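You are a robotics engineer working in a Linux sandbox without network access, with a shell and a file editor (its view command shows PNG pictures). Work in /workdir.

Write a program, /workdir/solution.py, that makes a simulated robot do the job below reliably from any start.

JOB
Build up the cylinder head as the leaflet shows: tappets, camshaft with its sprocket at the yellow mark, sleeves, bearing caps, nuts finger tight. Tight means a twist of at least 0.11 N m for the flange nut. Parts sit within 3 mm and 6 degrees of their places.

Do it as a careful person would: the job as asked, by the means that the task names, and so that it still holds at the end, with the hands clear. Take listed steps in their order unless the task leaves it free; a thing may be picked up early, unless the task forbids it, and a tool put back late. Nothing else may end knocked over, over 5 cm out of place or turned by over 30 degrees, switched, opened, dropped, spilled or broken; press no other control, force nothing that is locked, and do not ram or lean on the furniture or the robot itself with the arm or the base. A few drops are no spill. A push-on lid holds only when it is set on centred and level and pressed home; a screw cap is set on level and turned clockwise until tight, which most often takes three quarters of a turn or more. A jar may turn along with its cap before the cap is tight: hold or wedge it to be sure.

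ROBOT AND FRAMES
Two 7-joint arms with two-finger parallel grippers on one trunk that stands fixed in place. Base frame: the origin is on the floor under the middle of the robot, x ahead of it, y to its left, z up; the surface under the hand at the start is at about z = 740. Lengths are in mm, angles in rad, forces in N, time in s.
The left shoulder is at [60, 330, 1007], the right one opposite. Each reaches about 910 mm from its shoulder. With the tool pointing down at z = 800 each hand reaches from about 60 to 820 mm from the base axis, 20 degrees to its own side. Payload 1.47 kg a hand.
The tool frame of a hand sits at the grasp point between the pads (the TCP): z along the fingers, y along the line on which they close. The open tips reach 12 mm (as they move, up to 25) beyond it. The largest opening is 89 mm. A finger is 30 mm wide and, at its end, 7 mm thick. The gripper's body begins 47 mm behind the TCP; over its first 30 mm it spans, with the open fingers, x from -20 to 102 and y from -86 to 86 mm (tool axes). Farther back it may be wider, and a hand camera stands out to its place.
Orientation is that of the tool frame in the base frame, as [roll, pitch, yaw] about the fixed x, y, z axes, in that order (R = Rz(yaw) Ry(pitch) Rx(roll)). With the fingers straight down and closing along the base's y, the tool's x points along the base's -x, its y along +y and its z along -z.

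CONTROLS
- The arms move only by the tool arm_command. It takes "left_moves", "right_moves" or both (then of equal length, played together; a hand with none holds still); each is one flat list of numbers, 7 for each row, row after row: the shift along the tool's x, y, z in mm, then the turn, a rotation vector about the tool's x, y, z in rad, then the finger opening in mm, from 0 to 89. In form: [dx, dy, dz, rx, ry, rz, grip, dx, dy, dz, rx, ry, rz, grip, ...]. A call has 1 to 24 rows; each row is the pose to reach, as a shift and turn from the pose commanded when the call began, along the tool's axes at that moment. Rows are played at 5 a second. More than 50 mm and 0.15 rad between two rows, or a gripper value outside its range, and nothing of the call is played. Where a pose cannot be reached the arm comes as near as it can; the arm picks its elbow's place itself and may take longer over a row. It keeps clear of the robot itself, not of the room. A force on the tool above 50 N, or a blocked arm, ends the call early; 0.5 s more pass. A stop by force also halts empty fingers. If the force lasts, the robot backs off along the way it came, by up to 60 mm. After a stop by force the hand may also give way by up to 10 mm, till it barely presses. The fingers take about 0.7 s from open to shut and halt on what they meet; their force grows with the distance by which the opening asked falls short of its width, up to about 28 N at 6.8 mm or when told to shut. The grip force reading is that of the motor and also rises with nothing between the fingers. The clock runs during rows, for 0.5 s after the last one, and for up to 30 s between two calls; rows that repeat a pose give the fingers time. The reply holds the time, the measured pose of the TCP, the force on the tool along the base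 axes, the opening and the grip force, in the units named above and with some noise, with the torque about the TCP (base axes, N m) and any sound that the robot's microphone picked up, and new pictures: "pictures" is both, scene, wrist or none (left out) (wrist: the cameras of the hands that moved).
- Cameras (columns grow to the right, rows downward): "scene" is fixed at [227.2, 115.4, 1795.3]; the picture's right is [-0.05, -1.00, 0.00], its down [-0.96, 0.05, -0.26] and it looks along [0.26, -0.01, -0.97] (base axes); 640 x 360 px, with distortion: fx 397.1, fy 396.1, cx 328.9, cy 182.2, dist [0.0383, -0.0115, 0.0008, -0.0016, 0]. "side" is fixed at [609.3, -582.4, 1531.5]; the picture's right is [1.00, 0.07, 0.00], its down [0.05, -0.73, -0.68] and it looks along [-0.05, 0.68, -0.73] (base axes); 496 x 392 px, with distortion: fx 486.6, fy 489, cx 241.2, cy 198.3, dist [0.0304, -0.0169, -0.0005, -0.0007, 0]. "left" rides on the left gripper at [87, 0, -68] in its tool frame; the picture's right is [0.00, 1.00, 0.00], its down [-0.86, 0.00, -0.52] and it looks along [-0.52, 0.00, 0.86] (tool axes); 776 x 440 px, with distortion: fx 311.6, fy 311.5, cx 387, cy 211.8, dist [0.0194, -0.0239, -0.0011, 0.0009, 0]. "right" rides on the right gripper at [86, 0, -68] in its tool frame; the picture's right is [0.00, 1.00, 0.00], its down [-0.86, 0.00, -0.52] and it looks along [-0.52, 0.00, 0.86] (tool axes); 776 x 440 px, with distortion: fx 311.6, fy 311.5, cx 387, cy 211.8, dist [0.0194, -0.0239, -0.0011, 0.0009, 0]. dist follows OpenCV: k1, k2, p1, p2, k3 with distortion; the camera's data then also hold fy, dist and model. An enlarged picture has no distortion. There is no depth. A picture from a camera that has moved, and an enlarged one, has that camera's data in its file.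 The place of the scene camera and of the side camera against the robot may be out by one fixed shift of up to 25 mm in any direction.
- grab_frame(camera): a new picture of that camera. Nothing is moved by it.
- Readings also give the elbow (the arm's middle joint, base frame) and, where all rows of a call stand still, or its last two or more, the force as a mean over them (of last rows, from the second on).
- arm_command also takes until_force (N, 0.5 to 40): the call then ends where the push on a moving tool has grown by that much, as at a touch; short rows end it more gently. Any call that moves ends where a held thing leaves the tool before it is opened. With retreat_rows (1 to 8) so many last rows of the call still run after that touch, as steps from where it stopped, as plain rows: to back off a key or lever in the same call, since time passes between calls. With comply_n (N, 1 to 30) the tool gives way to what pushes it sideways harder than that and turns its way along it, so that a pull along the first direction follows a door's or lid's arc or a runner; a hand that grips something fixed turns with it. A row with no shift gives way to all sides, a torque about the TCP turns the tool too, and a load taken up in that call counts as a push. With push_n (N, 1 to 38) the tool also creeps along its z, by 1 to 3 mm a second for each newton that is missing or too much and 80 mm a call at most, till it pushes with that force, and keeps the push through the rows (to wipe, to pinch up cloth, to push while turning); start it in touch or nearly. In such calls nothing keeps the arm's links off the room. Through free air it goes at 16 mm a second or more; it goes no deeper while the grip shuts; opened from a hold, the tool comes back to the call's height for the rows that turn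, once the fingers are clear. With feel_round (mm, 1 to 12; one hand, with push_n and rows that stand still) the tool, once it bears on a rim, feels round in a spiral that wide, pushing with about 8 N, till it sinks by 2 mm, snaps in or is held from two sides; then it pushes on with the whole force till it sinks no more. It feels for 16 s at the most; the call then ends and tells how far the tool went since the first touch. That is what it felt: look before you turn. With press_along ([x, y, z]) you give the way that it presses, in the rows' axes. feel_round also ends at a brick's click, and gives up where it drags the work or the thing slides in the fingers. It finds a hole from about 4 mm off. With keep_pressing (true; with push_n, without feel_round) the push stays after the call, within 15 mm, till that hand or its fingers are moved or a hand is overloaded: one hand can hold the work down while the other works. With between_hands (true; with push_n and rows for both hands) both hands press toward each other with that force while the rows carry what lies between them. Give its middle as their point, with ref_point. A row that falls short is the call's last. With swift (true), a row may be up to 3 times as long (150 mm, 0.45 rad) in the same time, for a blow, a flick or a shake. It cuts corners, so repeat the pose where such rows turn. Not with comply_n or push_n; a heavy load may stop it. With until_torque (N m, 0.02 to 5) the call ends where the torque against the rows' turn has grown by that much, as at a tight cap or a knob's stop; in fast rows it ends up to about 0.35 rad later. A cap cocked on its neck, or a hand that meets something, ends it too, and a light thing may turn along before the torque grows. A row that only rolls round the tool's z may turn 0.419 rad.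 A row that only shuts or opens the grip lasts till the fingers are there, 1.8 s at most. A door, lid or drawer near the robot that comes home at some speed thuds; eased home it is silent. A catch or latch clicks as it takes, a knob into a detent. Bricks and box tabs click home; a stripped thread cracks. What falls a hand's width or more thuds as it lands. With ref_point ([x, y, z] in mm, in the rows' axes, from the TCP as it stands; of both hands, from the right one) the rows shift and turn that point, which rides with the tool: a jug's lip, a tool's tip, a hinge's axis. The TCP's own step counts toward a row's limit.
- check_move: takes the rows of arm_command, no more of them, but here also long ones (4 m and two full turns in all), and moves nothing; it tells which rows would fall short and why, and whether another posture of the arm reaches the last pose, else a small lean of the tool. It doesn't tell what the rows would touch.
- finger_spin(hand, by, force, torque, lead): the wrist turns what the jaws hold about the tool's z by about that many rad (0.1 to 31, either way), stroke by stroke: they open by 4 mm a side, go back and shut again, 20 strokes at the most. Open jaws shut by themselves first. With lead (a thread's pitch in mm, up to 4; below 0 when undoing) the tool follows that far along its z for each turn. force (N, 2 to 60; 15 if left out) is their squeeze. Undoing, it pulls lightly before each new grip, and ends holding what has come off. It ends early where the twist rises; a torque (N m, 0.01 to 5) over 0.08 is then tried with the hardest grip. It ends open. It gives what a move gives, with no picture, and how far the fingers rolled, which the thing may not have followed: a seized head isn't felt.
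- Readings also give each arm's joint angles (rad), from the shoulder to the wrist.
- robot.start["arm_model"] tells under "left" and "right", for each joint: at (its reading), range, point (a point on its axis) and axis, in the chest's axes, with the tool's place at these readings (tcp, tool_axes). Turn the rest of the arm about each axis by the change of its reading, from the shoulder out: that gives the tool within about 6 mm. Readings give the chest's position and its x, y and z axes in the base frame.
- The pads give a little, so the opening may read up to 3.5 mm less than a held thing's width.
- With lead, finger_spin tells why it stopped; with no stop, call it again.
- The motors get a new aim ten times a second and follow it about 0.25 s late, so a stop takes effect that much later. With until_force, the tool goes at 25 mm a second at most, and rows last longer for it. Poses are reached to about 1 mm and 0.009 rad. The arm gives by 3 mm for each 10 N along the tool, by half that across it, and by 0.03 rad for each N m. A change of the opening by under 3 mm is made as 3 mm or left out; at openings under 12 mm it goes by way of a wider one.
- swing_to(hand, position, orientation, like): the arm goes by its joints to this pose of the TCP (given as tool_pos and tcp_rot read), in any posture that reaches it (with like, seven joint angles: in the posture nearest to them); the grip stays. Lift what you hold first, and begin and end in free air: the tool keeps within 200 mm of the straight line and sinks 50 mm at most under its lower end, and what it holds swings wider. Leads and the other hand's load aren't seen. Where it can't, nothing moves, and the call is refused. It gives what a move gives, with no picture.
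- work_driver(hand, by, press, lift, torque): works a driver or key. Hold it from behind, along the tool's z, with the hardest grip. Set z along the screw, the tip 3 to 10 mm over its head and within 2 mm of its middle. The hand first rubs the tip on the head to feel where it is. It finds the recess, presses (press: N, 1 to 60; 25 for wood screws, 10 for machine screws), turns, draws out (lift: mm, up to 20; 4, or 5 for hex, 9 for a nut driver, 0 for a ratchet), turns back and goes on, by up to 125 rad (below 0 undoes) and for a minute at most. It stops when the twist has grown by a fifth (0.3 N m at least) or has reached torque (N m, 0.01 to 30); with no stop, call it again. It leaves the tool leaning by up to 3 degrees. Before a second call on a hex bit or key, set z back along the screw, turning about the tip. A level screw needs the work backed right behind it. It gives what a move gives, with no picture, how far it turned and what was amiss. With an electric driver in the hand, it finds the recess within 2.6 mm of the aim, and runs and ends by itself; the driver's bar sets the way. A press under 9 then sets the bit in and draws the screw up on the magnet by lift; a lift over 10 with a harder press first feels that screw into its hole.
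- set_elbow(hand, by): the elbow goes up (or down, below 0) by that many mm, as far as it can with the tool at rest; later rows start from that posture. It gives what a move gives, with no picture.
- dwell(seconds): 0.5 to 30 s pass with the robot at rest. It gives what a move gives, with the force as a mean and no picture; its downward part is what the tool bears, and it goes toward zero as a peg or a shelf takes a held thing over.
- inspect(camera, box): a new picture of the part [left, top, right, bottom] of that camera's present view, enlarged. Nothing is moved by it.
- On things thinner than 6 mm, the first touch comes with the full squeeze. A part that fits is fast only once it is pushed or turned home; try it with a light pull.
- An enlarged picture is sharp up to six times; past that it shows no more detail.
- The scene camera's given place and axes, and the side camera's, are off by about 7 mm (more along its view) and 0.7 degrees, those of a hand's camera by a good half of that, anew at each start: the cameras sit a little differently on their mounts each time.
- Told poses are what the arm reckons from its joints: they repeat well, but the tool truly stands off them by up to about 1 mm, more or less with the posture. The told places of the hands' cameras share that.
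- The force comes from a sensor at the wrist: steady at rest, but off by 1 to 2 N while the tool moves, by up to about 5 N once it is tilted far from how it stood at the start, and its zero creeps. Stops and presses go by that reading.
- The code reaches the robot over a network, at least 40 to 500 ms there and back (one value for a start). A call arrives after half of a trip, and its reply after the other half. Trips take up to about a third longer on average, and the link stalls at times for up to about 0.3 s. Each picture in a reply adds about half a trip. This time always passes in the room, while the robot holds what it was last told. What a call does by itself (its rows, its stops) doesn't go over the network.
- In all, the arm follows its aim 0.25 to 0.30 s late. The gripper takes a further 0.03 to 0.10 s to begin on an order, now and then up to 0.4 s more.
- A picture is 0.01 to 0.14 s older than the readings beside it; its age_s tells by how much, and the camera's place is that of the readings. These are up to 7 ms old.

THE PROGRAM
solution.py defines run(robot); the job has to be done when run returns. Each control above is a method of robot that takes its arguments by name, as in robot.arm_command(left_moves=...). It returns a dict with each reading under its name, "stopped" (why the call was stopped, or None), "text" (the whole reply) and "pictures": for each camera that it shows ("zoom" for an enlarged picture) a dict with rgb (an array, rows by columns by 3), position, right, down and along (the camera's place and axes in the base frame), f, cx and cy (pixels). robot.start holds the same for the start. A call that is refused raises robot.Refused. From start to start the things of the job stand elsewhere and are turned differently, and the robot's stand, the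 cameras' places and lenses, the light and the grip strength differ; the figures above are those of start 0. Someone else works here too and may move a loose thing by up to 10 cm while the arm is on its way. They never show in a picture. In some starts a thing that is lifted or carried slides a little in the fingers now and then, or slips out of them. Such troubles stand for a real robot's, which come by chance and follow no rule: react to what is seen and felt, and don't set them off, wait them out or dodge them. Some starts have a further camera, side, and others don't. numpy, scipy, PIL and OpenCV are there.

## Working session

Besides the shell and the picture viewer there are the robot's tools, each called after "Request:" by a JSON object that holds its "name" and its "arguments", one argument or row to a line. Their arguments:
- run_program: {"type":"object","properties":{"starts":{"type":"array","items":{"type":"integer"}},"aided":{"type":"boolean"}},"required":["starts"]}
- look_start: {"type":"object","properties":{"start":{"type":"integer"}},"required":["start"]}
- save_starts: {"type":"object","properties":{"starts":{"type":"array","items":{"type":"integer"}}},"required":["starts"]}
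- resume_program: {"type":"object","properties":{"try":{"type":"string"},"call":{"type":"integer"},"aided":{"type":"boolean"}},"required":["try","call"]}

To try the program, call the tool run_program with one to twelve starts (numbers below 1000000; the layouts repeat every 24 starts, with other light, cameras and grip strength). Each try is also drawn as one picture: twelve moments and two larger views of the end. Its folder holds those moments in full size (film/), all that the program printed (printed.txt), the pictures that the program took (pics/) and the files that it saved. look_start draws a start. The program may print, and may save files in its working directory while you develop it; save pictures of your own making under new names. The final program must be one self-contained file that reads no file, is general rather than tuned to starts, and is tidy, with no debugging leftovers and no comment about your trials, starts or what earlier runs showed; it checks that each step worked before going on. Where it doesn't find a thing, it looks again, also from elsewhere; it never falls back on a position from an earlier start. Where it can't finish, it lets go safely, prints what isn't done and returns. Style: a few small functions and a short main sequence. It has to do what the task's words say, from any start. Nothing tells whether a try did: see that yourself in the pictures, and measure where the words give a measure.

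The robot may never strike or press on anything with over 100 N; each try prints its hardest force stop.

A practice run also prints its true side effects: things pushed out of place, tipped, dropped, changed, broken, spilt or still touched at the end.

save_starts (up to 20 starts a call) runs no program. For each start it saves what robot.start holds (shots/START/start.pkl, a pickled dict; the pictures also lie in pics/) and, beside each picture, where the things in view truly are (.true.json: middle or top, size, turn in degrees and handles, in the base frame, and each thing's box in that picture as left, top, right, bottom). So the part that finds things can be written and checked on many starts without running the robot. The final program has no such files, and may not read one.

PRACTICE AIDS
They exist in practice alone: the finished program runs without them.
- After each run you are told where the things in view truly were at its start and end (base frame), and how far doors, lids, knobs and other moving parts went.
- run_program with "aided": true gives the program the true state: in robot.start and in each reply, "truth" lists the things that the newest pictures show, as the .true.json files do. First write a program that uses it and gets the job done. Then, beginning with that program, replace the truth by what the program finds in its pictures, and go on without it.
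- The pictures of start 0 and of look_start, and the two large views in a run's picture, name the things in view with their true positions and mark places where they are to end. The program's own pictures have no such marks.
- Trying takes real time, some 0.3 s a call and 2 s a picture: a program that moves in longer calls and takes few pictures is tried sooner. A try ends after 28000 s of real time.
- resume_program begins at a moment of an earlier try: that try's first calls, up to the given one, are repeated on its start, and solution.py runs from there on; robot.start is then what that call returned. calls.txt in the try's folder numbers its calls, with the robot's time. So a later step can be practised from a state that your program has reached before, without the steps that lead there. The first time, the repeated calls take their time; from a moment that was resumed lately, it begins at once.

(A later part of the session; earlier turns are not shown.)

```bash
cd /workdir && wc -l src/* && cat src/a_geometry.py src/c_hand.py
```

```text
  259 src/a_geometry.py
  145 src/b_vision.py
  204 src/c_hand.py
  139 src/d_parts.py
   16 src/dbg_gather.py
   22 src/dbg_survey.py
  190 src/e_plan.py
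  260 src/f_work.py
   29 src/g_main.py
   99 src/zdebug.txt
 1363 total
"""Build up the cylinder head: tappets, camshaft, sleeves, bearing caps, nuts.

Poses are 4x4 matrices in the base frame, lengths mm, angles rad. The head's own
frame has x towards the yellow mark, y towards the leaflet and z up from the bench.
"""
import itertools
from dataclasses import dataclass, field
from functools import lru_cache

import cv2
import numpy as np
from numpy.linalg import inv, norm
from scipy.ndimage import find_objects, label, map_coordinates, maximum_filter
from scipy.optimize import least_squares
from scipy.spatial.transform import Rotation

BENCH = 740.0
QUARTER = np.pi / 2


class Trouble(Exception):
    """A step did not work."""


# ---------------------------------------------------------------- geometry

def frame(x=0.0, y=0.0, z=0.0, yaw=0.0, pitch=0.0, roll=0.0):
    pose = np.eye(4)
    pose[:3, :3] = Rotation.from_euler("xyz", [roll, pitch, yaw]).as_matrix()
    pose[:3, 3] = x, y, z
    return pose


def from_twist(twist):
    """The pose for a shift and a rotation vector."""
    pose = frame(*twist[:3])
    pose[:3, :3] = Rotation.from_rotvec(twist[3:]).as_matrix()
    return pose


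def to_twist(pose):
    return np.r_[pose[:3, 3], Rotation.from_matrix(pose[:3, :3]).as_rotvec()]


def apply(pose, points):
    return np.asarray(points, float) @ pose[:3, :3].T + pose[:3, 3]


def raised(pose, by):
    return frame(z=by) @ pose


def heading(pose):
    return np.arctan2(pose[1, 0], pose[0, 0])


def apart(a, b):
    return norm(a[:3, 3] - b[:3, 3])


def unit(vectors):
    return vectors / (norm(vectors, axis=-1, keepdims=True) + 1e-9)


def outline(corners, spacing):
    """Points along a closed polygon, each followed by the direction of its side."""
    rows = []
    for a, b in zip(corners, np.roll(corners, -1, axis=0)):
        count = int(np.ceil(norm(b - a) / spacing - 1e-6))
        rows += [np.r_[a + (b - a) * (k + 0.5) / count, unit(b - a)] for k in range(count)]
    return np.array(rows)


def ring(radius, z, x=0.0, y=0.0, sides=32, spacing=9.0):
    angles = np.arange(sides) * 2 * np.pi / sides
    return outline(np.c_[x + radius * np.cos(angles), y + radius * np.sin(angles), np.full(sides, z)], spacing)


@dataclass
class Solid:
    """A box about the origin of `pose` whose four edges along z are rounded."""
    pose: np.ndarray
    half: tuple
    radius: float = 0.0

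    def moved(self, pose):
        return Solid(pose @ self.pose, self.half, self.radius)

    def rim(self, z, spacing):
        corners = []
        for k, signs in enumerate([(1, 1), (-1, 1), (-1, -1), (1, -1)]):
            centre = (np.array(self.half[:2]) - self.radius) * signs
            for angle in np.linspace(k, k + 1, 9) * QUARTER:
                corners.append([*(centre + self.radius * np.array([np.cos(angle), np.sin(angle)])), z])
        rows = outline(np.array(corners), spacing)
        return np.c_[apply(self.pose, rows[:, :3]), rows[:, 3:] @ self.pose[:3, :3].T]

    def flanks(self, eye, spacing):
        """The two lines that bound a cylinder as seen from `eye`."""
        x, y, _ = apply(inv(self.pose), eye)
        spread = np.arccos(min(1.0, self.radius / (np.hypot(x, y) + 1e-9)))
        heights = np.arange(spacing / 2 - self.half[2], self.half[2], spacing)
        points = [[self.radius * np.cos(a), self.radius * np.sin(a), z]
                  for a in np.arctan2(y, x) + np.array([-spread, spread]) for z in heights]
        return np.c_[apply(self.pose, points), np.tile(self.pose[:3, 2], (len(points), 1))]

    def skin(self, spacing):
        axes = [np.linspace(-h, h, 1 + int(np.ceil(2 * h / spacing))) for h in self.half]
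        points = np.array(list(itertools.product(*axes)))
        return apply(self.pose, points[(np.abs(points) >= np.array(self.half) - 1e-6).any(1)])


def block(x0, x1, y0, y1, z0, z1, radius=0.0):
    half = abs(x1 - x0) / 2, abs(y1 - y0) / 2, abs(z1 - z0) / 2
    return Solid(frame((x0 + x1) / 2, (y0 + y1) / 2, (z0 + z1) / 2), half, radius)


def post(radius, z0, z1, x=0.0, y=0.0):
    return Solid(frame(x, y, (z0 + z1) / 2), (radius, radius, (z1 - z0) / 2), radius)


def rod(radius, x0, x1, y=0.0, z=0.0):
    return Solid(frame((x0 + x1) / 2, y, z, pitch=QUARTER), (radius, radius, (x1 - x0) / 2), radius)


def distance_to(solids):
    """A function that gives each point's distance from the nearest solid, negative inside."""
    poses = np.array([inv(s.pose) for s in solids])
    halves = np.array([s.half for s in solids])[:, :, None]
    radii = np.array([s.radius for s in solids])[:, None]

    def distance(points):
        x, y, z = (np.abs(poses[:, :3, :3] @ points.T + poses[:, :3, 3:]) - halves).transpose(1, 0, 2)
        return corner(corner(x + radii, y + radii) - radii, z).min(0)

    def corner(a, b):
        return np.hypot(np.maximum(a, 0), np.maximum(b, 0)) + np.minimum(np.maximum(a, b), 0)

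    return distance


@dataclass(eq=False)
class Shape:
    """What a part looks like: its body, its sharp edges and the height of its main face."""
    name: str
    solids: list
    edges: np.ndarray
    face: float
    cylinders: list = field(default_factory=list)

    def placed(self, pose):
        return [solid.moved(pose) for solid in self.solids]

    def visible(self, pose, eye, blockers=()):
        """The edge points that can be seen from `eye`, and the edges' directions there."""
        local_eye = apply(inv(pose), eye)
        rows = np.vstack([self.edges] + [c.flanks(local_eye, 2.0) for c in self.cylinders])
        points, directions = apply(pose, rows[:, :3]), rows[:, 3:] @ pose[:3, :3].T
        distance = distance_to(self.placed(pose) + list(blockers))
        rays, length = unit(eye - points), norm(eye - points, axis=1) - 30
        travelled, clear = np.full(len(points), 1.0), np.ones(len(points), bool)
        for step in range(16):
            going = clear & (travelled < length)
            room = distance(points[going] + rays[going] * travelled[going, None])
            clear[going] = room > -0.25
            travelled[going] += np.maximum(room, 1.0 + step / 2)
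        return points[clear], directions[clear]


# ---------------------------------------------------------------- the parts

BORES = {-119: 14.0, -81: 16.5, -19: 16.5, 19: 14.0, 81: 14.0, 119: 16.5}   # x: tappet radius
TOWERS = (-50, 50)
STUD_Y = 26
BORE_RIM, TOWER_TOP, STUD_TOP = 76.0, 109.7, 139.0


def head_shape():
    body = block(-148, 148, -57.5, 57.5, 6, 66)
    solids, edges = [block(-171, 171, -72, 72, 0, 6), body], [body.rim(body.half[2], 3.0)]
    for x, radius in BORES.items():
        solids.append(post(radius + 3.5, 60, BORE_RIM, x))
        edges += [ring(radius + 3.5, BORE_RIM, x), ring(radius + 1.25, BORE_RIM, x)]
    for x in TOWERS:
        tower = block(x - 9.75, x + 9.75, -35.75, 35.75, 60, TOWER_TOP, 9.75)
        top = tower.rim(tower.half[2], 2.0)
        solids.append(tower)
        edges += [top[np.abs(top[:, 1]) > 14], ring(6.65, TOWER_TOP, x, -STUD_Y)]
        for y in (-STUD_Y, STUD_Y):
            solids += [post(4, TOWER_TOP, STUD_TOP - 2, x, y), post(3, STUD_TOP - 2, STUD_TOP, x, y)]
            edges.append(ring(3, STUD_TOP, x, y))
    return Shape("head", solids, np.vstack(edges), BORE_RIM)


def tappet_shape(name, radius):
    body = post(radius, 0, 28)
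    return Shape(name, [body], np.vstack([ring(radius - 0.2, 27.6, sides=64), ring(radius, 0.3)]), 28, [body])


def sleeve_shape():
    body = post(6, 0, 16)
    return Shape("sleeve", [body], np.vstack([ring(r, z) for r in (4.3, 6) for z in (0, 16)]), 16, [body])


def cap_shape():
    """The arrow and the wide hole are at -y, as on the head."""
    body = block(-9.85, 9.85, -35.85, 35.85, 0, 20, 9.85)
    arrow = outline(np.array([[0, -8.5, 20.3], [6, 3.5, 20.3], [-6, 3.5, 20.3]]), 1.5)
    foot = body.rim(-10, 4.0)
    edges = [body.rim(10, 2.0), foot[np.abs(foot[:, 1]) > 14], ring(6.7, 20, y=-STUD_Y), ring(4.75, 20, y=STUD_Y), arrow]
    return Shape("bearing cap", [body], np.vstack(edges), 20)


def nut_shape():
    """Two flats face along y."""
    edges = [ring(7.5, 11.5, sides=6, spacing=0.8), ring(4.3, 11.5), ring(9, 2), ring(9, 0), ring(4.3, 0)]
    return Shape("nut", [post(9, 0, 2), post(6.9, 2, 11.5)], np.vstack(edges), 11.5)


def lobe_outline(x, angle):
    """A base circle and a smaller nose circle, `angle` from +y towards +z, joined by their tangents."""
    normals = np.array([[0, np.cos(a), np.sin(a)] for a in np.arange(40) * np.pi / 20])
    nose = 12 * np.array([0, np.cos(angle), np.sin(angle)])
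    return outline(np.where((normals @ nose + 7 > 13)[:, None], nose + 7 * normals, 13 * normals) + [x, 0, 0], 2.5)


def camshaft_shape():
    """The axis is x, with the origin midway between the journals and the sprocket at +x."""
    cylinders = [rod(10.3, -135, 155)] + [rod(12, x - 11, x + 11) for x in TOWERS]
    solids = cylinders + [rod(15.5, 36, 39), rod(15.5, 61, 64), rod(25, 155, 162)]
    edges = [s.rim(end * s.half[2], 9.0) for s in solids for end in (-1, 1)]
    for x, angle in zip(BORES, np.radians([266, 26, 146, 26, 146, 266])):
        solids = solids + [rod(13, x - 6, x + 6), rod(7, x - 6, x + 6, 12 * np.cos(angle), 12 * np.sin(angle))]
        edges += [lobe_outline(x - 6, angle), lobe_outline(x + 6, angle)]
    return Shape("camshaft", solids, np.vstack(edges), 0, cylinders)


HEAD, CAMSHAFT, SLEEVE, CAP, NUT = head_shape(), camshaft_shape(), sleeve_shape(), cap_shape(), nut_shape()
SMALL_TAPPET, LARGE_TAPPET = tappet_shape("small tappet", 14.0), tappet_shape("large tappet", 16.5)


def tip_length(gap):
    """How far the finger tips stand out beyond the TCP; they swing on 55 mm links."""
    return np.sqrt(55 ** 2 - (gap / 2 - 9) ** 2) - 30


def finger_solids(gap):
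    tip, solids = tip_length(gap), []
    for side in (-1, 1):
        for width, thickness, near, far in (15, 7, 0, 45), (8, 13, 11, 30), (14, 20, 27, 60), (8, 31, 38, 60):
            solids.append(block(-width, width, side * gap / 2, side * (gap / 2 + thickness), tip - far, tip - near))
    return solids


def body_solids(gap):
    """The finger links, the gripper's housing with the box on its back, and the camera."""
    links = 52 + 0.45 * gap
    return [block(-8, 8, -links, links, -80, -32), block(-22, 28, -52, 52, -85, -47), block(-37, 38, -52, 52, -200, -85),
            block(-56, -28, -17, 17, -125, -86), block(70, 110, -25, 25, -110, -55)]

# ---------------------------------------------------------------- the arms

CLEAR, CRUISE = 918.0, 955.0   # TCP heights at which the fingers, and all that they may hold, are above the studs


def attitude(yaw, lean=0.0, roll=0.0):
    """Fingers down with the camera towards `yaw`, tips swung that way by `lean` and sideways by `roll`."""
    return frame(yaw=yaw, pitch=-lean, roll=np.pi + roll)


def angles_of(pose):
    return Rotation.from_matrix((pose @ frame(roll=np.pi))[:3, :3]).as_euler("xyz")


def line(start, goal, step):
    """Poses at most `step` apart on the straight way to `goal`."""
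    turn = angles_of(goal) - angles_of(start)
    count = 1 + int(max(apart(start, goal) / step, norm(turn) / 0.13))
    return [frame(*start[:3, 3] + share * (goal - start)[:3, 3], *(angles_of(start) + share * turn)[::-1]) @ attitude(0)
            for share in np.arange(1, count + 1) / count]


class Hand:
    """One arm with its gripper and camera."""

    def __init__(self, robot, side):
        self.robot, self.side = robot, side
        self.note(robot.start)
        self.outward = 1 if side == "left" else -1
        self.shoulder = np.array(robot.start["chest position"]) + [60, 330 * self.outward, 0]
        self.aim, self.grip = self.pose, 89.0   # what the arm and the fingers were last told
        self.correction = np.eye(4)
        self.lens = View(robot.start["pictures"][side], self.correction)
        self.mount = inv(self.pose) @ self.lens.told
        self.rest = frame(300, 400 * self.outward, 1120) @ attitude(0)
        self.head = None

    def reading(self, name):
        return np.array(self.reply[f"{self.side}_{name}"])

    def note(self, reply):
        self.reply = reply
        self.pose = frame(*self.reading("tool_pos"), *self.reading("tcp_rot")[::-1])
        self.gap = float(self.reading("finger_gap"))

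    def bearing(self, pose):
        return np.arctan2(*(pose[:3, 3] - self.shoulder)[1::-1])

    def comfort(self, pose):
        """Room left (as mm) before the arm is stretched, folded up, straight in the wrist or wound up."""
        axis = pose[:3, 2]
        flange = pose[:3, 3] - 247 * axis - self.shoulder
        outward = unit(flange - axis * (flange @ axis))
        wrist = flange - 76 * outward
        span, level = norm(wrist), norm(wrist[:2])
        slope = np.arctan2(wrist[2], level) - np.arccos(np.clip((span ** 2 + 34700) / (702.4 * span), -1, 1)) - 0.22
        forearm = np.r_[np.cos(slope) * wrist[:2] / level, np.sin(slope)]
        yaw = angles_of(pose)[2]
        return min(644 - span, level - 200, 150 * (forearm @ outward - 0.3),
                   100 * (2.5 - max(abs(yaw), abs(yaw - self.bearing(pose)))))

    def within_reach(self, pose):
        """The pose, moved towards or away from the shoulder as far as the arm needs."""
        way = np.r_[unit((pose[:3, 3] - self.shoulder)[:2]), 0]
        shifted = [frame(*way * by) @ pose for by in sorted(range(-300, 301, 5), key=abs)]
        return next((p for p in shifted if self.comfort(p) > 5), pose)

    def play(self, poses, grips=None, **options):
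        """One row for each pose; tells whether the call was stopped."""
        back, grips = inv(self.aim), grips or [self.grip] * len(poses)
        rows = [float(v) for pose, grip in zip(poses, grips) for v in (*to_twist(back @ pose), grip)]
        self.note(self.robot.arm_command(**{f"{self.side}_moves": rows}, **options))
        stopped = self.reply["stopped"] is not None
        self.aim, self.grip = self.pose if stopped or "push_n" in options else poses[-1], grips[-1]
        return stopped

    def move(self, *goals, step=45.0):
        """Go straight from pose to pose through free air."""
        path = [pose for start, goal in zip((self.aim, *goals), goals) for pose in line(start, goal, step)]
        for first in range(0, len(path), 24):
            if self.play(path[first:first + 24]):
                raise Trouble(f"the {self.side} arm was {self.reply['stopped']}")
        lag = to_twist(inv(self.aim) @ self.pose)
        self.aim = self.aim @ from_twist(lag if norm(lag[:3]) > 1.5 else 0.35 * lag)

    def feel(self, goal, force=6.0, step=2.5):
        """Go slowly to the pose; tells whether something was met on the way."""
        path = line(self.aim, goal, step)
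        return any(self.play(path[first:first + 24], until_force=force) for first in range(0, len(path), 24))

    def feel_round(self):
        """Circle under a light push until what is held sinks into its seat."""
        self.play([self.aim] * 2, push_n=10.0, feel_round=3.0, press_along=(-self.aim[2, :3]).tolist())

    def bear_down(self, force):
        """Push straight down, easing off any side load, and let up again. Gives the pose that was reached."""
        start = self.aim
        for _ in range(20):
            load = self.reading("wrist_force")
            if load[2] > force - 1 or self.play([frame(*0.25 * load[:2], -min(4.0, 0.6 * (force - load[2]) + 0.5)) @ self.aim] * 2):
                break
        reached = self.pose
        self.play(line(self.aim, reached, 6.0) + line(reached, start, 6.0))
        return reached

    def set_grip(self, gap):
        self.play([self.aim], [max(0.0, gap)])

    def settle(self, goal):
        """Go to the pose and take out what the arm falls short by."""
        self.move(goal, step=20.0)
        if apart(self.pose, goal) > 0.9:
            self.play([goal] * 2)
        if apart(self.pose, goal) > 3:
            raise Trouble(f"the {self.side} arm fell short")

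    def way_up(self, pose):
        clear = raised(pose, max(0.0, CLEAR - pose[2, 3]))
        return [clear, self.within_reach(raised(clear, max(0.0, CRUISE - clear[2, 3])))]

    def travel(self, goal, step=45.0):
        """Go up, across and down to the pose."""
        self.move(*self.way_up(self.pose), *self.way_up(goal)[::-1], goal, step=step)

    def swing_to_rest(self):
        """Take a fresh posture, elbow up and wrist unwound."""
        swivel = -self.outward * float(self.bearing(self.rest))
        self.note(self.robot.swing_to(hand=self.side, position=self.rest[:3, 3].tolist(), orientation=[np.pi, 0.0, 0.0],
                                      like=[swivel, -0.7, 0.0, 2.2, 0.0, 1.6, swivel]))
        self.aim = self.pose

    def park(self):
        if apart(self.pose, self.rest) > 10:
            self.travel(self.rest)
            self.swing_to_rest()

    def look(self, at=None, width=None):
        """A picture, enlarged to about `width` mm around the point `at` if that is given."""
        if at is None:
            picture = self.robot.grab_frame(camera=self.side)["pictures"][self.side]
        else:
            self.lens.pose = self.pose @ self.mount @ self.correction
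            size = self.lens.size
            half = size * np.clip(width / self.lens.pixel_size(at) / size[0], 1 / 6, 0.9) / 2
            centre = np.clip(self.lens.project([at])[0], half, size - half)
            box = [int(v) for v in (*(centre - half), *(centre + half))]
            picture = self.robot.inspect(camera=self.side, box=box)["pictures"]["zoom"]
        view = View(picture, self.correction)
        self.pose = view.told @ inv(self.mount)
        view.fingers = [solid.moved(self.pose) for solid in finger_solids(self.gap)]
        return view

    def camera_over(self, point, height, yaw=0.0, lean=0.54):
        """The tool pose, within reach, that has the camera `height` above the point."""
        turned = attitude(yaw, lean)
        return self.within_reach(frame(*point + [0, 0, height] - (turned @ self.mount)[:3, 3]) @ turned)


# ---------------------------------------------------------------- finding the head

def fit_head(hand, guess, play):
    """The head's pose as one enlarged picture shows it; `play` is how far off the guess may be."""
    view = hand.look(apply(guess, [0, 0, 100]), 360)
    starts = [pose for by in (-8, 0, 8) for pose in search(view, HEAD, raised(guess, by), play, np.radians([-2, -1, 0, 1, 2]))]
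    fits = [refine(view, HEAD, refine(view, HEAD, pose, FREE, 3.0)[0], FREE) for pose in starts]
    return view, *max(fits + [(guess, 0.0)], key=lambda fit: fit[1])


def find_head(hand):
    for x, y in (520, 40), (400, 40), (560, 200), (400, 200):
        hand.move(hand.camera_over(np.array([x, y * hand.outward, BENCH]), 470))
        view = hand.look()
        for pose in search(view, HEAD, frame(x + 60, 0, BENCH, -QUARTER), 330, np.radians(np.arange(-30, 31, 2)), count=3):
            pose = search(view, HEAD, pose, 30, np.radians([-2, -1, 0, 1, 2]))[0]
            _, pose, score = fit_head(hand, pose, 20)
            if score > 0.5:
                return frame(*pose[:2, 3], BENCH, heading(pose))
    raise Trouble("the cylinder head was not found")


def calibrate(hand, guess):
    """See the head from several sides; find where it stands and how the camera really sits on the hand."""
    sightings = []
    for turn, lean, ahead in (0.0, 0.1, 60), (-1.1, 0.5, 0), (0.0, 0.7, -40), (1.1, 0.5, 0):
        yaw = hand.bearing(guess) * 0.7 + turn
        hand.move(hand.camera_over(apply(guess, [0, ahead, 0]), 370, yaw, lean))
        view, pose, score = fit_head(hand, guess, 20)
        if score > 0.5:
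            points = HEAD.visible(pose, view.eye, view.fingers)[0][::5]
            points = points[view.inside(view.project(points))]
            sightings.append((view, apply(inv(pose), points), view.project(points), view.pixel_size(pose[:3, 3])))
    if len(sightings) < 3:
        raise Trouble(f"the {hand.side} camera did not see the head well")

    def misfit(values):
        head, correction = guess @ frame(*values[:4]), from_twist(values[4:])
        errors = [(view.project(apply(head, points), view.told @ correction) - pixels).ravel() * size / np.sqrt(len(points))
                  for view, points, pixels, size in sightings]
        return np.concatenate(errors + [[(head[2, 3] - BENCH) * 0.3], values[4:7] * 0.03, values[7:] * 20])

    values = least_squares(misfit, np.zeros(10), x_scale=[1, 1, 1, 0.01, 1, 1, 1, 0.01, 0.01, 0.01]).x
    hand.head, hand.correction = guess @ frame(*values[:4]), from_twist(values[4:])
```

```bash
cd /workdir && cat src/d_parts.py src/e_plan.py
```

```text
# ---------------------------------------------------------------- finding the loose parts

LOOKS = {CAP: np.radians(np.arange(0, 360, 6)), NUT: np.radians([0, 15, 30, 45]),
         SMALL_TAPPET: [0.0], LARGE_TAPPET: [0.0], SLEEVE: [0.0]}   # the turns in which a part looks different
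LOOKOUTS = [(-140, -230), (-240, 0), (140, -230), (240, 0), (0, -300), (300, -160), (-300, -160), (100, 120), (-100, 120)]
CAMSHAFT_REST = [block(-75, 75, -28, 28, -34, -26)] + [block(x - 8, x + 8, -28, 28, -34, 0) for x in TOWERS]


@dataclass(eq=False)
class Part:
    shape: Shape
    pose: np.ndarray

    @property
    def solids(self):
        return self.shape.placed(self.pose)

    @property
    def top(self):
        return apply(self.pose, [0, 0, self.shape.face])


class Cell:
    """The two hands and all that is known about the bench. Mounted parts are in the head's frame."""

    def __init__(self, robot):
        self.hands = [Hand(robot, side) for side in ("left", "right")]
        self.head, self.loose, self.mounted, self.rest, self.free_places = None, [], [], [], []

    def built(self, head):
        return [solid for part in self.mounted for solid in part.shape.placed(head @ part.pose)]

    def solids(self, without=None):
        loose = [solid for part in self.loose if part is not without for solid in part.solids]
        return HEAD.placed(self.head) + self.built(self.head) + self.rest + loose

    def clear_for(self, hand):
        for other in self.hands:
            if other is not hand:
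                other.park()
        return hand


def unlike_wood(rgb, valid):
    """Which cells show bare wood, and which differ clearly from the wood around them."""
    warmth = np.log((rgb[..., 0] + 5) / (rgb[..., 2] + 5))
    warm = valid & (warmth > 0.2)
    usual = np.median(warmth[warm])
    wood = (valid & (abs(warmth - usual) < 0.55 * usual) & (rgb[..., 0] > 0.5 * np.median(rgb[warm, 0]))).astype(np.float32)
    ground = cv2.GaussianBlur(rgb * wood[..., None], (0, 0), 10) / (cv2.GaussianBlur(wood, (0, 0), 10)[..., None] + 1e-6)
    ratio = np.log((rgb + 10) / (ground + 10))
    return wood > 0, valid & ((abs(ratio).max(2) > 0.5) | (abs(ratio[..., 0] - ratio[..., 2]) > 0.55 * usual))


def islands(odd, wood):
    """The boxes of the small odd patches that have mostly wood around them."""
    patches, _ = label(cv2.morphologyEx(odd.astype(np.uint8), cv2.MORPH_CLOSE, None))
    for number, box in enumerate(find_objects(patches), 1):
        patch = (patches == number).astype(np.uint8)
        if patch.sum() > 20 and all(0 < side.start and side.stop < min(len(odd), side.start + 80) for side in box):
            shore = cv2.dilate(patch, None, iterations=7) > cv2.dilate(patch, None, iterations=2)
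            if wood[shore].mean() > 0.62:
                yield box


def is_brass(view, pose):
    wall = apply(pose, np.vstack([ring(5.2, z)[:, :3] for z in (11, 16)]))
    red, _, blue = view.colours(view.project(wall)).T + 5
    return np.median(red / blue) > 1.6


def locate(view, shape, guess, play, turns=(0.0,), count=1):
    """Fits of a part that stands near `guess`, as (pose, score), the best first."""
    fits = [refine(view, shape, pose) for pose in search(view, shape, guess, play, turns, count=count, blockers=view.fingers)]
    if shape is CAP:
        fits += [refine(view, shape, pose @ frame(yaw=np.pi)) for pose, _ in fits]
    return sorted(fits, key=lambda fit: -fit[1])


def identify(hand, cell, point, size):
    """Enlarge a spot on the bench and note the parts that stand there."""
    view, fits = hand.look(point, 2 * size + 70), []
    for shape, turns in LOOKS.items():
        if shape is not CAP or size > 50:
            fits += [(score, Part(shape, pose)) for pose, score in locate(view, shape, frame(*point[:2], BENCH), size / 2 + 8, turns, 2)
                     if score > 0.5 and (shape not in (NUT, SLEEVE) or is_brass(view, pose) == (shape is SLEEVE))]
    for _, part in sorted(fits, key=lambda fit: -fit[0]):
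        if distance_to(cell.solids())(np.array([part.pose[:3, 3] + [0, 0, 5]]))[0] > 5:
            cell.loose.append(part)


def take_stock(hand, cell, around, half):
    """Forget the parts that have gone from around this point, and add those that are new there."""
    view = hand.look()
    centre = np.r_[around[:2], BENCH + 10]
    rgb, valid, ticks = view.from_above(centre, half, 1.5)
    valid &= ~view.covered(view.fingers + HEAD.placed(cell.head) + cell.built(cell.head), centre, ticks, 4)
    wood, odd = unlike_wood(rgb, valid)
    for part in list(cell.loose):
        place = view.covered(part.solids, centre, ticks)
        if place.sum() > 50 and valid[place].mean() > 0.9 and odd[place].mean() < 0.1 and apart(part.pose, frame(*centre)) < half - 40:
            cell.loose.remove(part)
    known = view.covered(cell.solids(), centre, ticks, 6)
    for rows, columns in islands(odd & ~known, wood & ~known):
        size = max(np.ptp(ticks[rows]), np.ptp(ticks[columns]))
        identify(hand, cell, centre + [ticks[columns].mean(), ticks[rows].mean(), 0], size)


def find_camshaft(hand, cell):
    view = hand.look()
    guess = frame(*view.eye[:2], BENCH + 34, heading(cell.head))
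    for pose in search(view, CAMSHAFT, guess, 220, np.radians(np.arange(0, 360, 3)), 2.0, 2, view.fingers):
        near = hand.look(pose[:3, 3], 380)
        for pose, score in locate(near, CAMSHAFT, pose, 25, np.radians([-2, -1, 0, 1, 2])):
            if score > 0.4:
                cell.loose.append(Part(CAMSHAFT, pose))
                cell.rest = [solid.moved(pose) for solid in CAMSHAFT_REST]
                return


def survey(cell, x, y):
    """Look straight down on this place, given in the head's frame."""
    hand = cell.clear_for(cell.hands[int(x > 0)])
    hand.travel(hand.camera_over(apply(cell.head, [x, y, 0]), 340))
    if not any(part.shape is CAMSHAFT for part in cell.loose + cell.mounted):
        find_camshaft(hand, cell)
    take_stock(hand, cell, (hand.pose @ hand.mount)[:3, 3], 300)


def candidates(cell, shape):
    """The loose parts of this shape; where none is known, look from one place after another."""
    for lookout in LOOKOUTS + [None]:
        parts = [part for part in cell.loose if part.shape is shape]
        if parts:
            return parts
        if lookout:
            survey(cell, *lookout)
    raise Trouble(f"no {shape.name} was found")

# ---------------------------------------------------------------- choosing how to hold a part

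LEANS = np.radians([0, 8, 15, 20, 25, 30, 35, 41])
ALL_ROUND = np.radians(np.arange(0, 360, 10))
STROKE = np.pi / 3   # a nut is turned on by one flat at a time


@dataclass
class Grasp:
    pose: np.ndarray   # of the tool, in the part's frame
    width: float
    cost: float


@dataclass
class Handling:
    """How a kind of part is held, and how it goes onto its seat."""
    grasps: list
    pick_turns: list     # turns about the upright that leave the part the same
    seat_turns: list     # the same for its seat
    entry: float         # height above the seat at which it first meets the head
    drops: list          # heights above the seat at which it may be let go
    presses: list        # ways to set the finger tips on its top
    push: float = 0.0    # the force with which it is always pressed home


def pinch(width, height, along, lean, yaw=0.0, cost=0.0):
    """The grasp that has the point `along` the edge of the finger tips at `height` on the part's axis."""
    return Grasp(frame(z=height) @ attitude(yaw, lean) @ frame(-along, 0, -tip_length(width)), width, cost + 12 * abs(lean - 0.15))


def pinches(width, height, along, yaws=(0.0,), cost=0.0, rise=0.0):
    """Such grasps at every lean; the more the tool leans, the more `along` and `rise` count."""
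    return [pinch(width, height + rise * np.sin(lean), along * min(1, lean / 0.3), lean, yaw, cost) for yaw in yaws for lean in LEANS]


def tappet_grasps(width):
    return pinches(width, 17, -3) + pinches(width, 18, 8, cost=3) + pinches(width, 17, -9, cost=3)


def lobe_grasps():
    """Across the lobe that is nearest to the camshaft's balance point, leaning round the shaft."""
    grasps, lobe = [], lobe_outline(0, np.radians(26))[:, :3]
    for yaw, lean in itertools.product((0, np.pi), LEANS):
        tool = frame(18, roll=lean) @ attitude(yaw)
        across = lobe @ tool[:3, 1]
        width = np.ptp(across)
        grasps.append(Grasp(tool @ frame(0, across.min() + width / 2, 14 - tip_length(width)), width, 12 * abs(lean - 0.15)))
    return grasps


def presses(width, height):
    """With the flat of the finger tips where the tool stands nearly upright, else with their lowest corner."""
    return [pinch(width, height, along, lean) for lean in LEANS for along in ((7, -7) if lean < 0.2 else (-13,))]


HANDLING = {
    SMALL_TAPPET: Handling(tappet_grasps(28), ALL_ROUND, ALL_ROUND, 20, [2, 5, 8], presses(0, 28)),
    LARGE_TAPPET: Handling(tappet_grasps(33), ALL_ROUND, ALL_ROUND, 20, [2, 5, 8], presses(0, 28)),
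    CAMSHAFT: Handling(lobe_grasps(), [0], [0], 16, [0], []),
    SLEEVE: Handling(pinches(12, 7, -8), ALL_ROUND, ALL_ROUND, 35, [8, 12, 16, 20], presses(9, 16), 40.0),
    CAP: Handling(pinches(19.7, 13, 0, (QUARTER, -QUARTER)) + pinches(71.7, 8, -4, (0, np.pi), 15),
                  [0], [0], 30, [0, 2, 4, 6], presses(0, 20), 20.0),
    NUT: Handling(pinches(13, 5, -10, rise=4), np.arange(6) * STROKE, ALL_ROUND, 8, [0], []),
}
SEAT_HEIGHTS = {SMALL_TAPPET: 61, LARGE_TAPPET: 61, CAMSHAFT: 110, SLEEVE: 104.5, CAP: 111, NUT: 131}


@lru_cache
def gripper_points(shut, wide):
    """Points on the fingers, as they sweep between two openings, and on the rest of the gripper."""
    fingers = [solid.skin(4.5) for solid in finger_solids(shut)[::4] + finger_solids(wide)]
    return np.vstack(fingers), np.vstack([solid.skin(10.0) for solid in body_solids(wide)])


def crowding_near(cell, pose, without):
    """A function that gives the cost of a tool pose near `pose`: infinite where the gripper would touch.

    What lies farther out than the part is not mapped (the leaflet slopes up behind), so reaching over it costs too."""
    x, y, _ = apply(inv(cell.head), pose[:3, 3])
    beyond = distance_to([block(-900, 900, 0, 500, -500, 0).moved(cell.head @ frame(y=max(90, y + 25), roll=1.0)),
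                          block(max(300, x + 40), 900, 0, 500, 0, 200).moved(cell.head)])
    solids = cell.solids(without) + [block(-2000, 2000, -2000, 2000, 0, BENCH)]
    close, near = (distance_to([s for s in solids if distance_to([s])(pose[None, :3, 3])[0] < reach or s is solids[-1]])
                   for reach in (75, 150))

    def crowding(tool, shut, wide):
        fingers, body = (apply(tool, points) for points in gripper_points(shut, wide))
        room = close(fingers).min() - 1
        room = min(room, near(body).min() - 5) if room > 0 else room
        return np.inf if room < 0 else 15 * np.exp(-room / 2) + max(0, -beyond(body).min())

    return crowding


def strain(hand, tool):
    """A cost for working at this pose and coming down to it from above; infinite out of reach."""
    comfort = min(hand.comfort(tool), hand.comfort(raised(tool, CLEAR - tool[2, 3])))
    twist = abs(angles_of(tool)[2] - hand.bearing(tool))
    return np.inf if comfort < 0 else 20 * np.exp(-comfort / 15) + twist ** 2


def cheapest(options, extra):
    """Of (cost, choice) pairs, the one that is cheapest with the slowly computed `extra(choice)` added."""
    best = np.inf, None
    for cost, choice in sorted(options, key=lambda option: option[0]):
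        if cost < best[0]:
            more, result = extra(choice)
            if cost + more < best[0]:
                best = cost + more, result
    return best


@dataclass
class Plan:
    hand: Hand
    part: Part
    grasp: Grasp
    start: np.ndarray   # the part's pose, turned so that the grasp fits it
    goal: np.ndarray    # the same where it is to go
    drop: float

    @property
    def on_bench(self):
        return self.goal[2, 3] < BENCH + 40


def plan_move(cell, part, goal):
    """The easiest way to carry the part to the pose `goal` in one grasp, as (cost, plan)."""
    handling = HANDLING[part.shape]
    on_bench = goal[2, 3] < BENCH + 40
    drops = [0] if on_bench else handling.drops
    sweep = [frame(yaw=a) for a in (np.linspace(0, -STROKE, 4) if part.shape is NUT and not on_bench else (0,))]
    here, there = crowding_near(cell, part.pose, part), crowding_near(cell, goal, part)

    def picking(hand, grasp):
        starts = [part.pose @ frame(yaw=turn) for turn in handling.pick_turns]
        return cheapest([(strain(hand, start @ grasp.pose), start) for start in starts],
                        lambda start: (here(start @ grasp.pose, grasp.width + 1, grasp.width + 11), start))

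    def letting_go(grasp, seat):
        return cheapest([(drop / 2, drop) for drop in drops], lambda drop: (max(
            there(raised(seat, drop) @ turn @ grasp.pose, grasp.width + 1, grasp.width + 7) for turn in sweep), (seat, drop)))

    def placing(hand, grasp):
        seats = [goal @ frame(yaw=turn) for turn in handling.seat_turns]
        return cheapest([(max(strain(hand, seat @ turn @ grasp.pose) for turn in sweep), seat) for seat in seats],
                        lambda seat: letting_go(grasp, seat))

    def carrying(choice):
        first, start = picking(*choice)
        second, end = placing(*choice) if start is not None else (np.inf, None)
        return first + second, end and Plan(choice[0], part, choice[1], start, *end)

    return cheapest([(grasp.cost, (hand, grasp)) for hand in cell.hands for grasp in handling.grasps], carrying)


def plan_stopover(cell, part, goal):
    """The easiest first leg by way of a free place on the bench, where the part can be taken anew, as (cost, plan)."""
    room = distance_to(cell.solids(part))
    places = [place for place in cell.free_places if room(place[None] + [0, 0, 10])[0] > 50]
    places.sort(key=lambda place: max(norm(place - hand.shoulder) for hand in cell.hands))
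    stops = [frame(*place, heading(goal) + turn) for place in places[:2] for turn in ((0, -1, 1) if part.shape is CAP else (0,))]

    def first_leg(stop):
        return plan_move(cell, part, stop)

    return cheapest([(plan_move(cell, Part(part.shape, stop), goal)[0], stop) for stop in stops], first_leg)


def choose(cell, seat):
    """The next move that brings a part to this seat or nearer to it."""
    goal, parts = cell.head @ seat.pose, candidates(cell, seat.shape)
    cost, plan = cheapest([(apart(part.pose, goal) / 50, part) for part in parts], lambda part: plan_move(cell, part, goal))
    if cost > 60 and seat.shape is not CAMSHAFT:
        plan = cheapest([(cost, None)] + [(15, part) for part in parts],
                        lambda part: plan_stopover(cell, part, goal) if part else (0, plan))[1]
    if not plan:
        raise Trouble(f"no {seat.shape.name} can be brought to its seat")
    return plan


def plan_press(cell, hand, seat):
    """The easiest way to set the finger tips on the seated part, as a grasp in the head's frame."""
    crowding = crowding_near(cell, cell.head @ seat.pose, None)
    grasps = [Grasp(seat.pose @ frame(yaw=turn) @ press.pose, press.width, press.cost)
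              for press in HANDLING[seat.shape].presses for turn in ALL_ROUND]
    return cheapest([(grasp.cost + strain(hand, cell.head @ grasp.pose), grasp) for grasp in grasps],
                    lambda grasp: (crowding(cell.head @ grasp.pose, grasp.width * 1.5, grasp.width * 2), grasp))[1]
```

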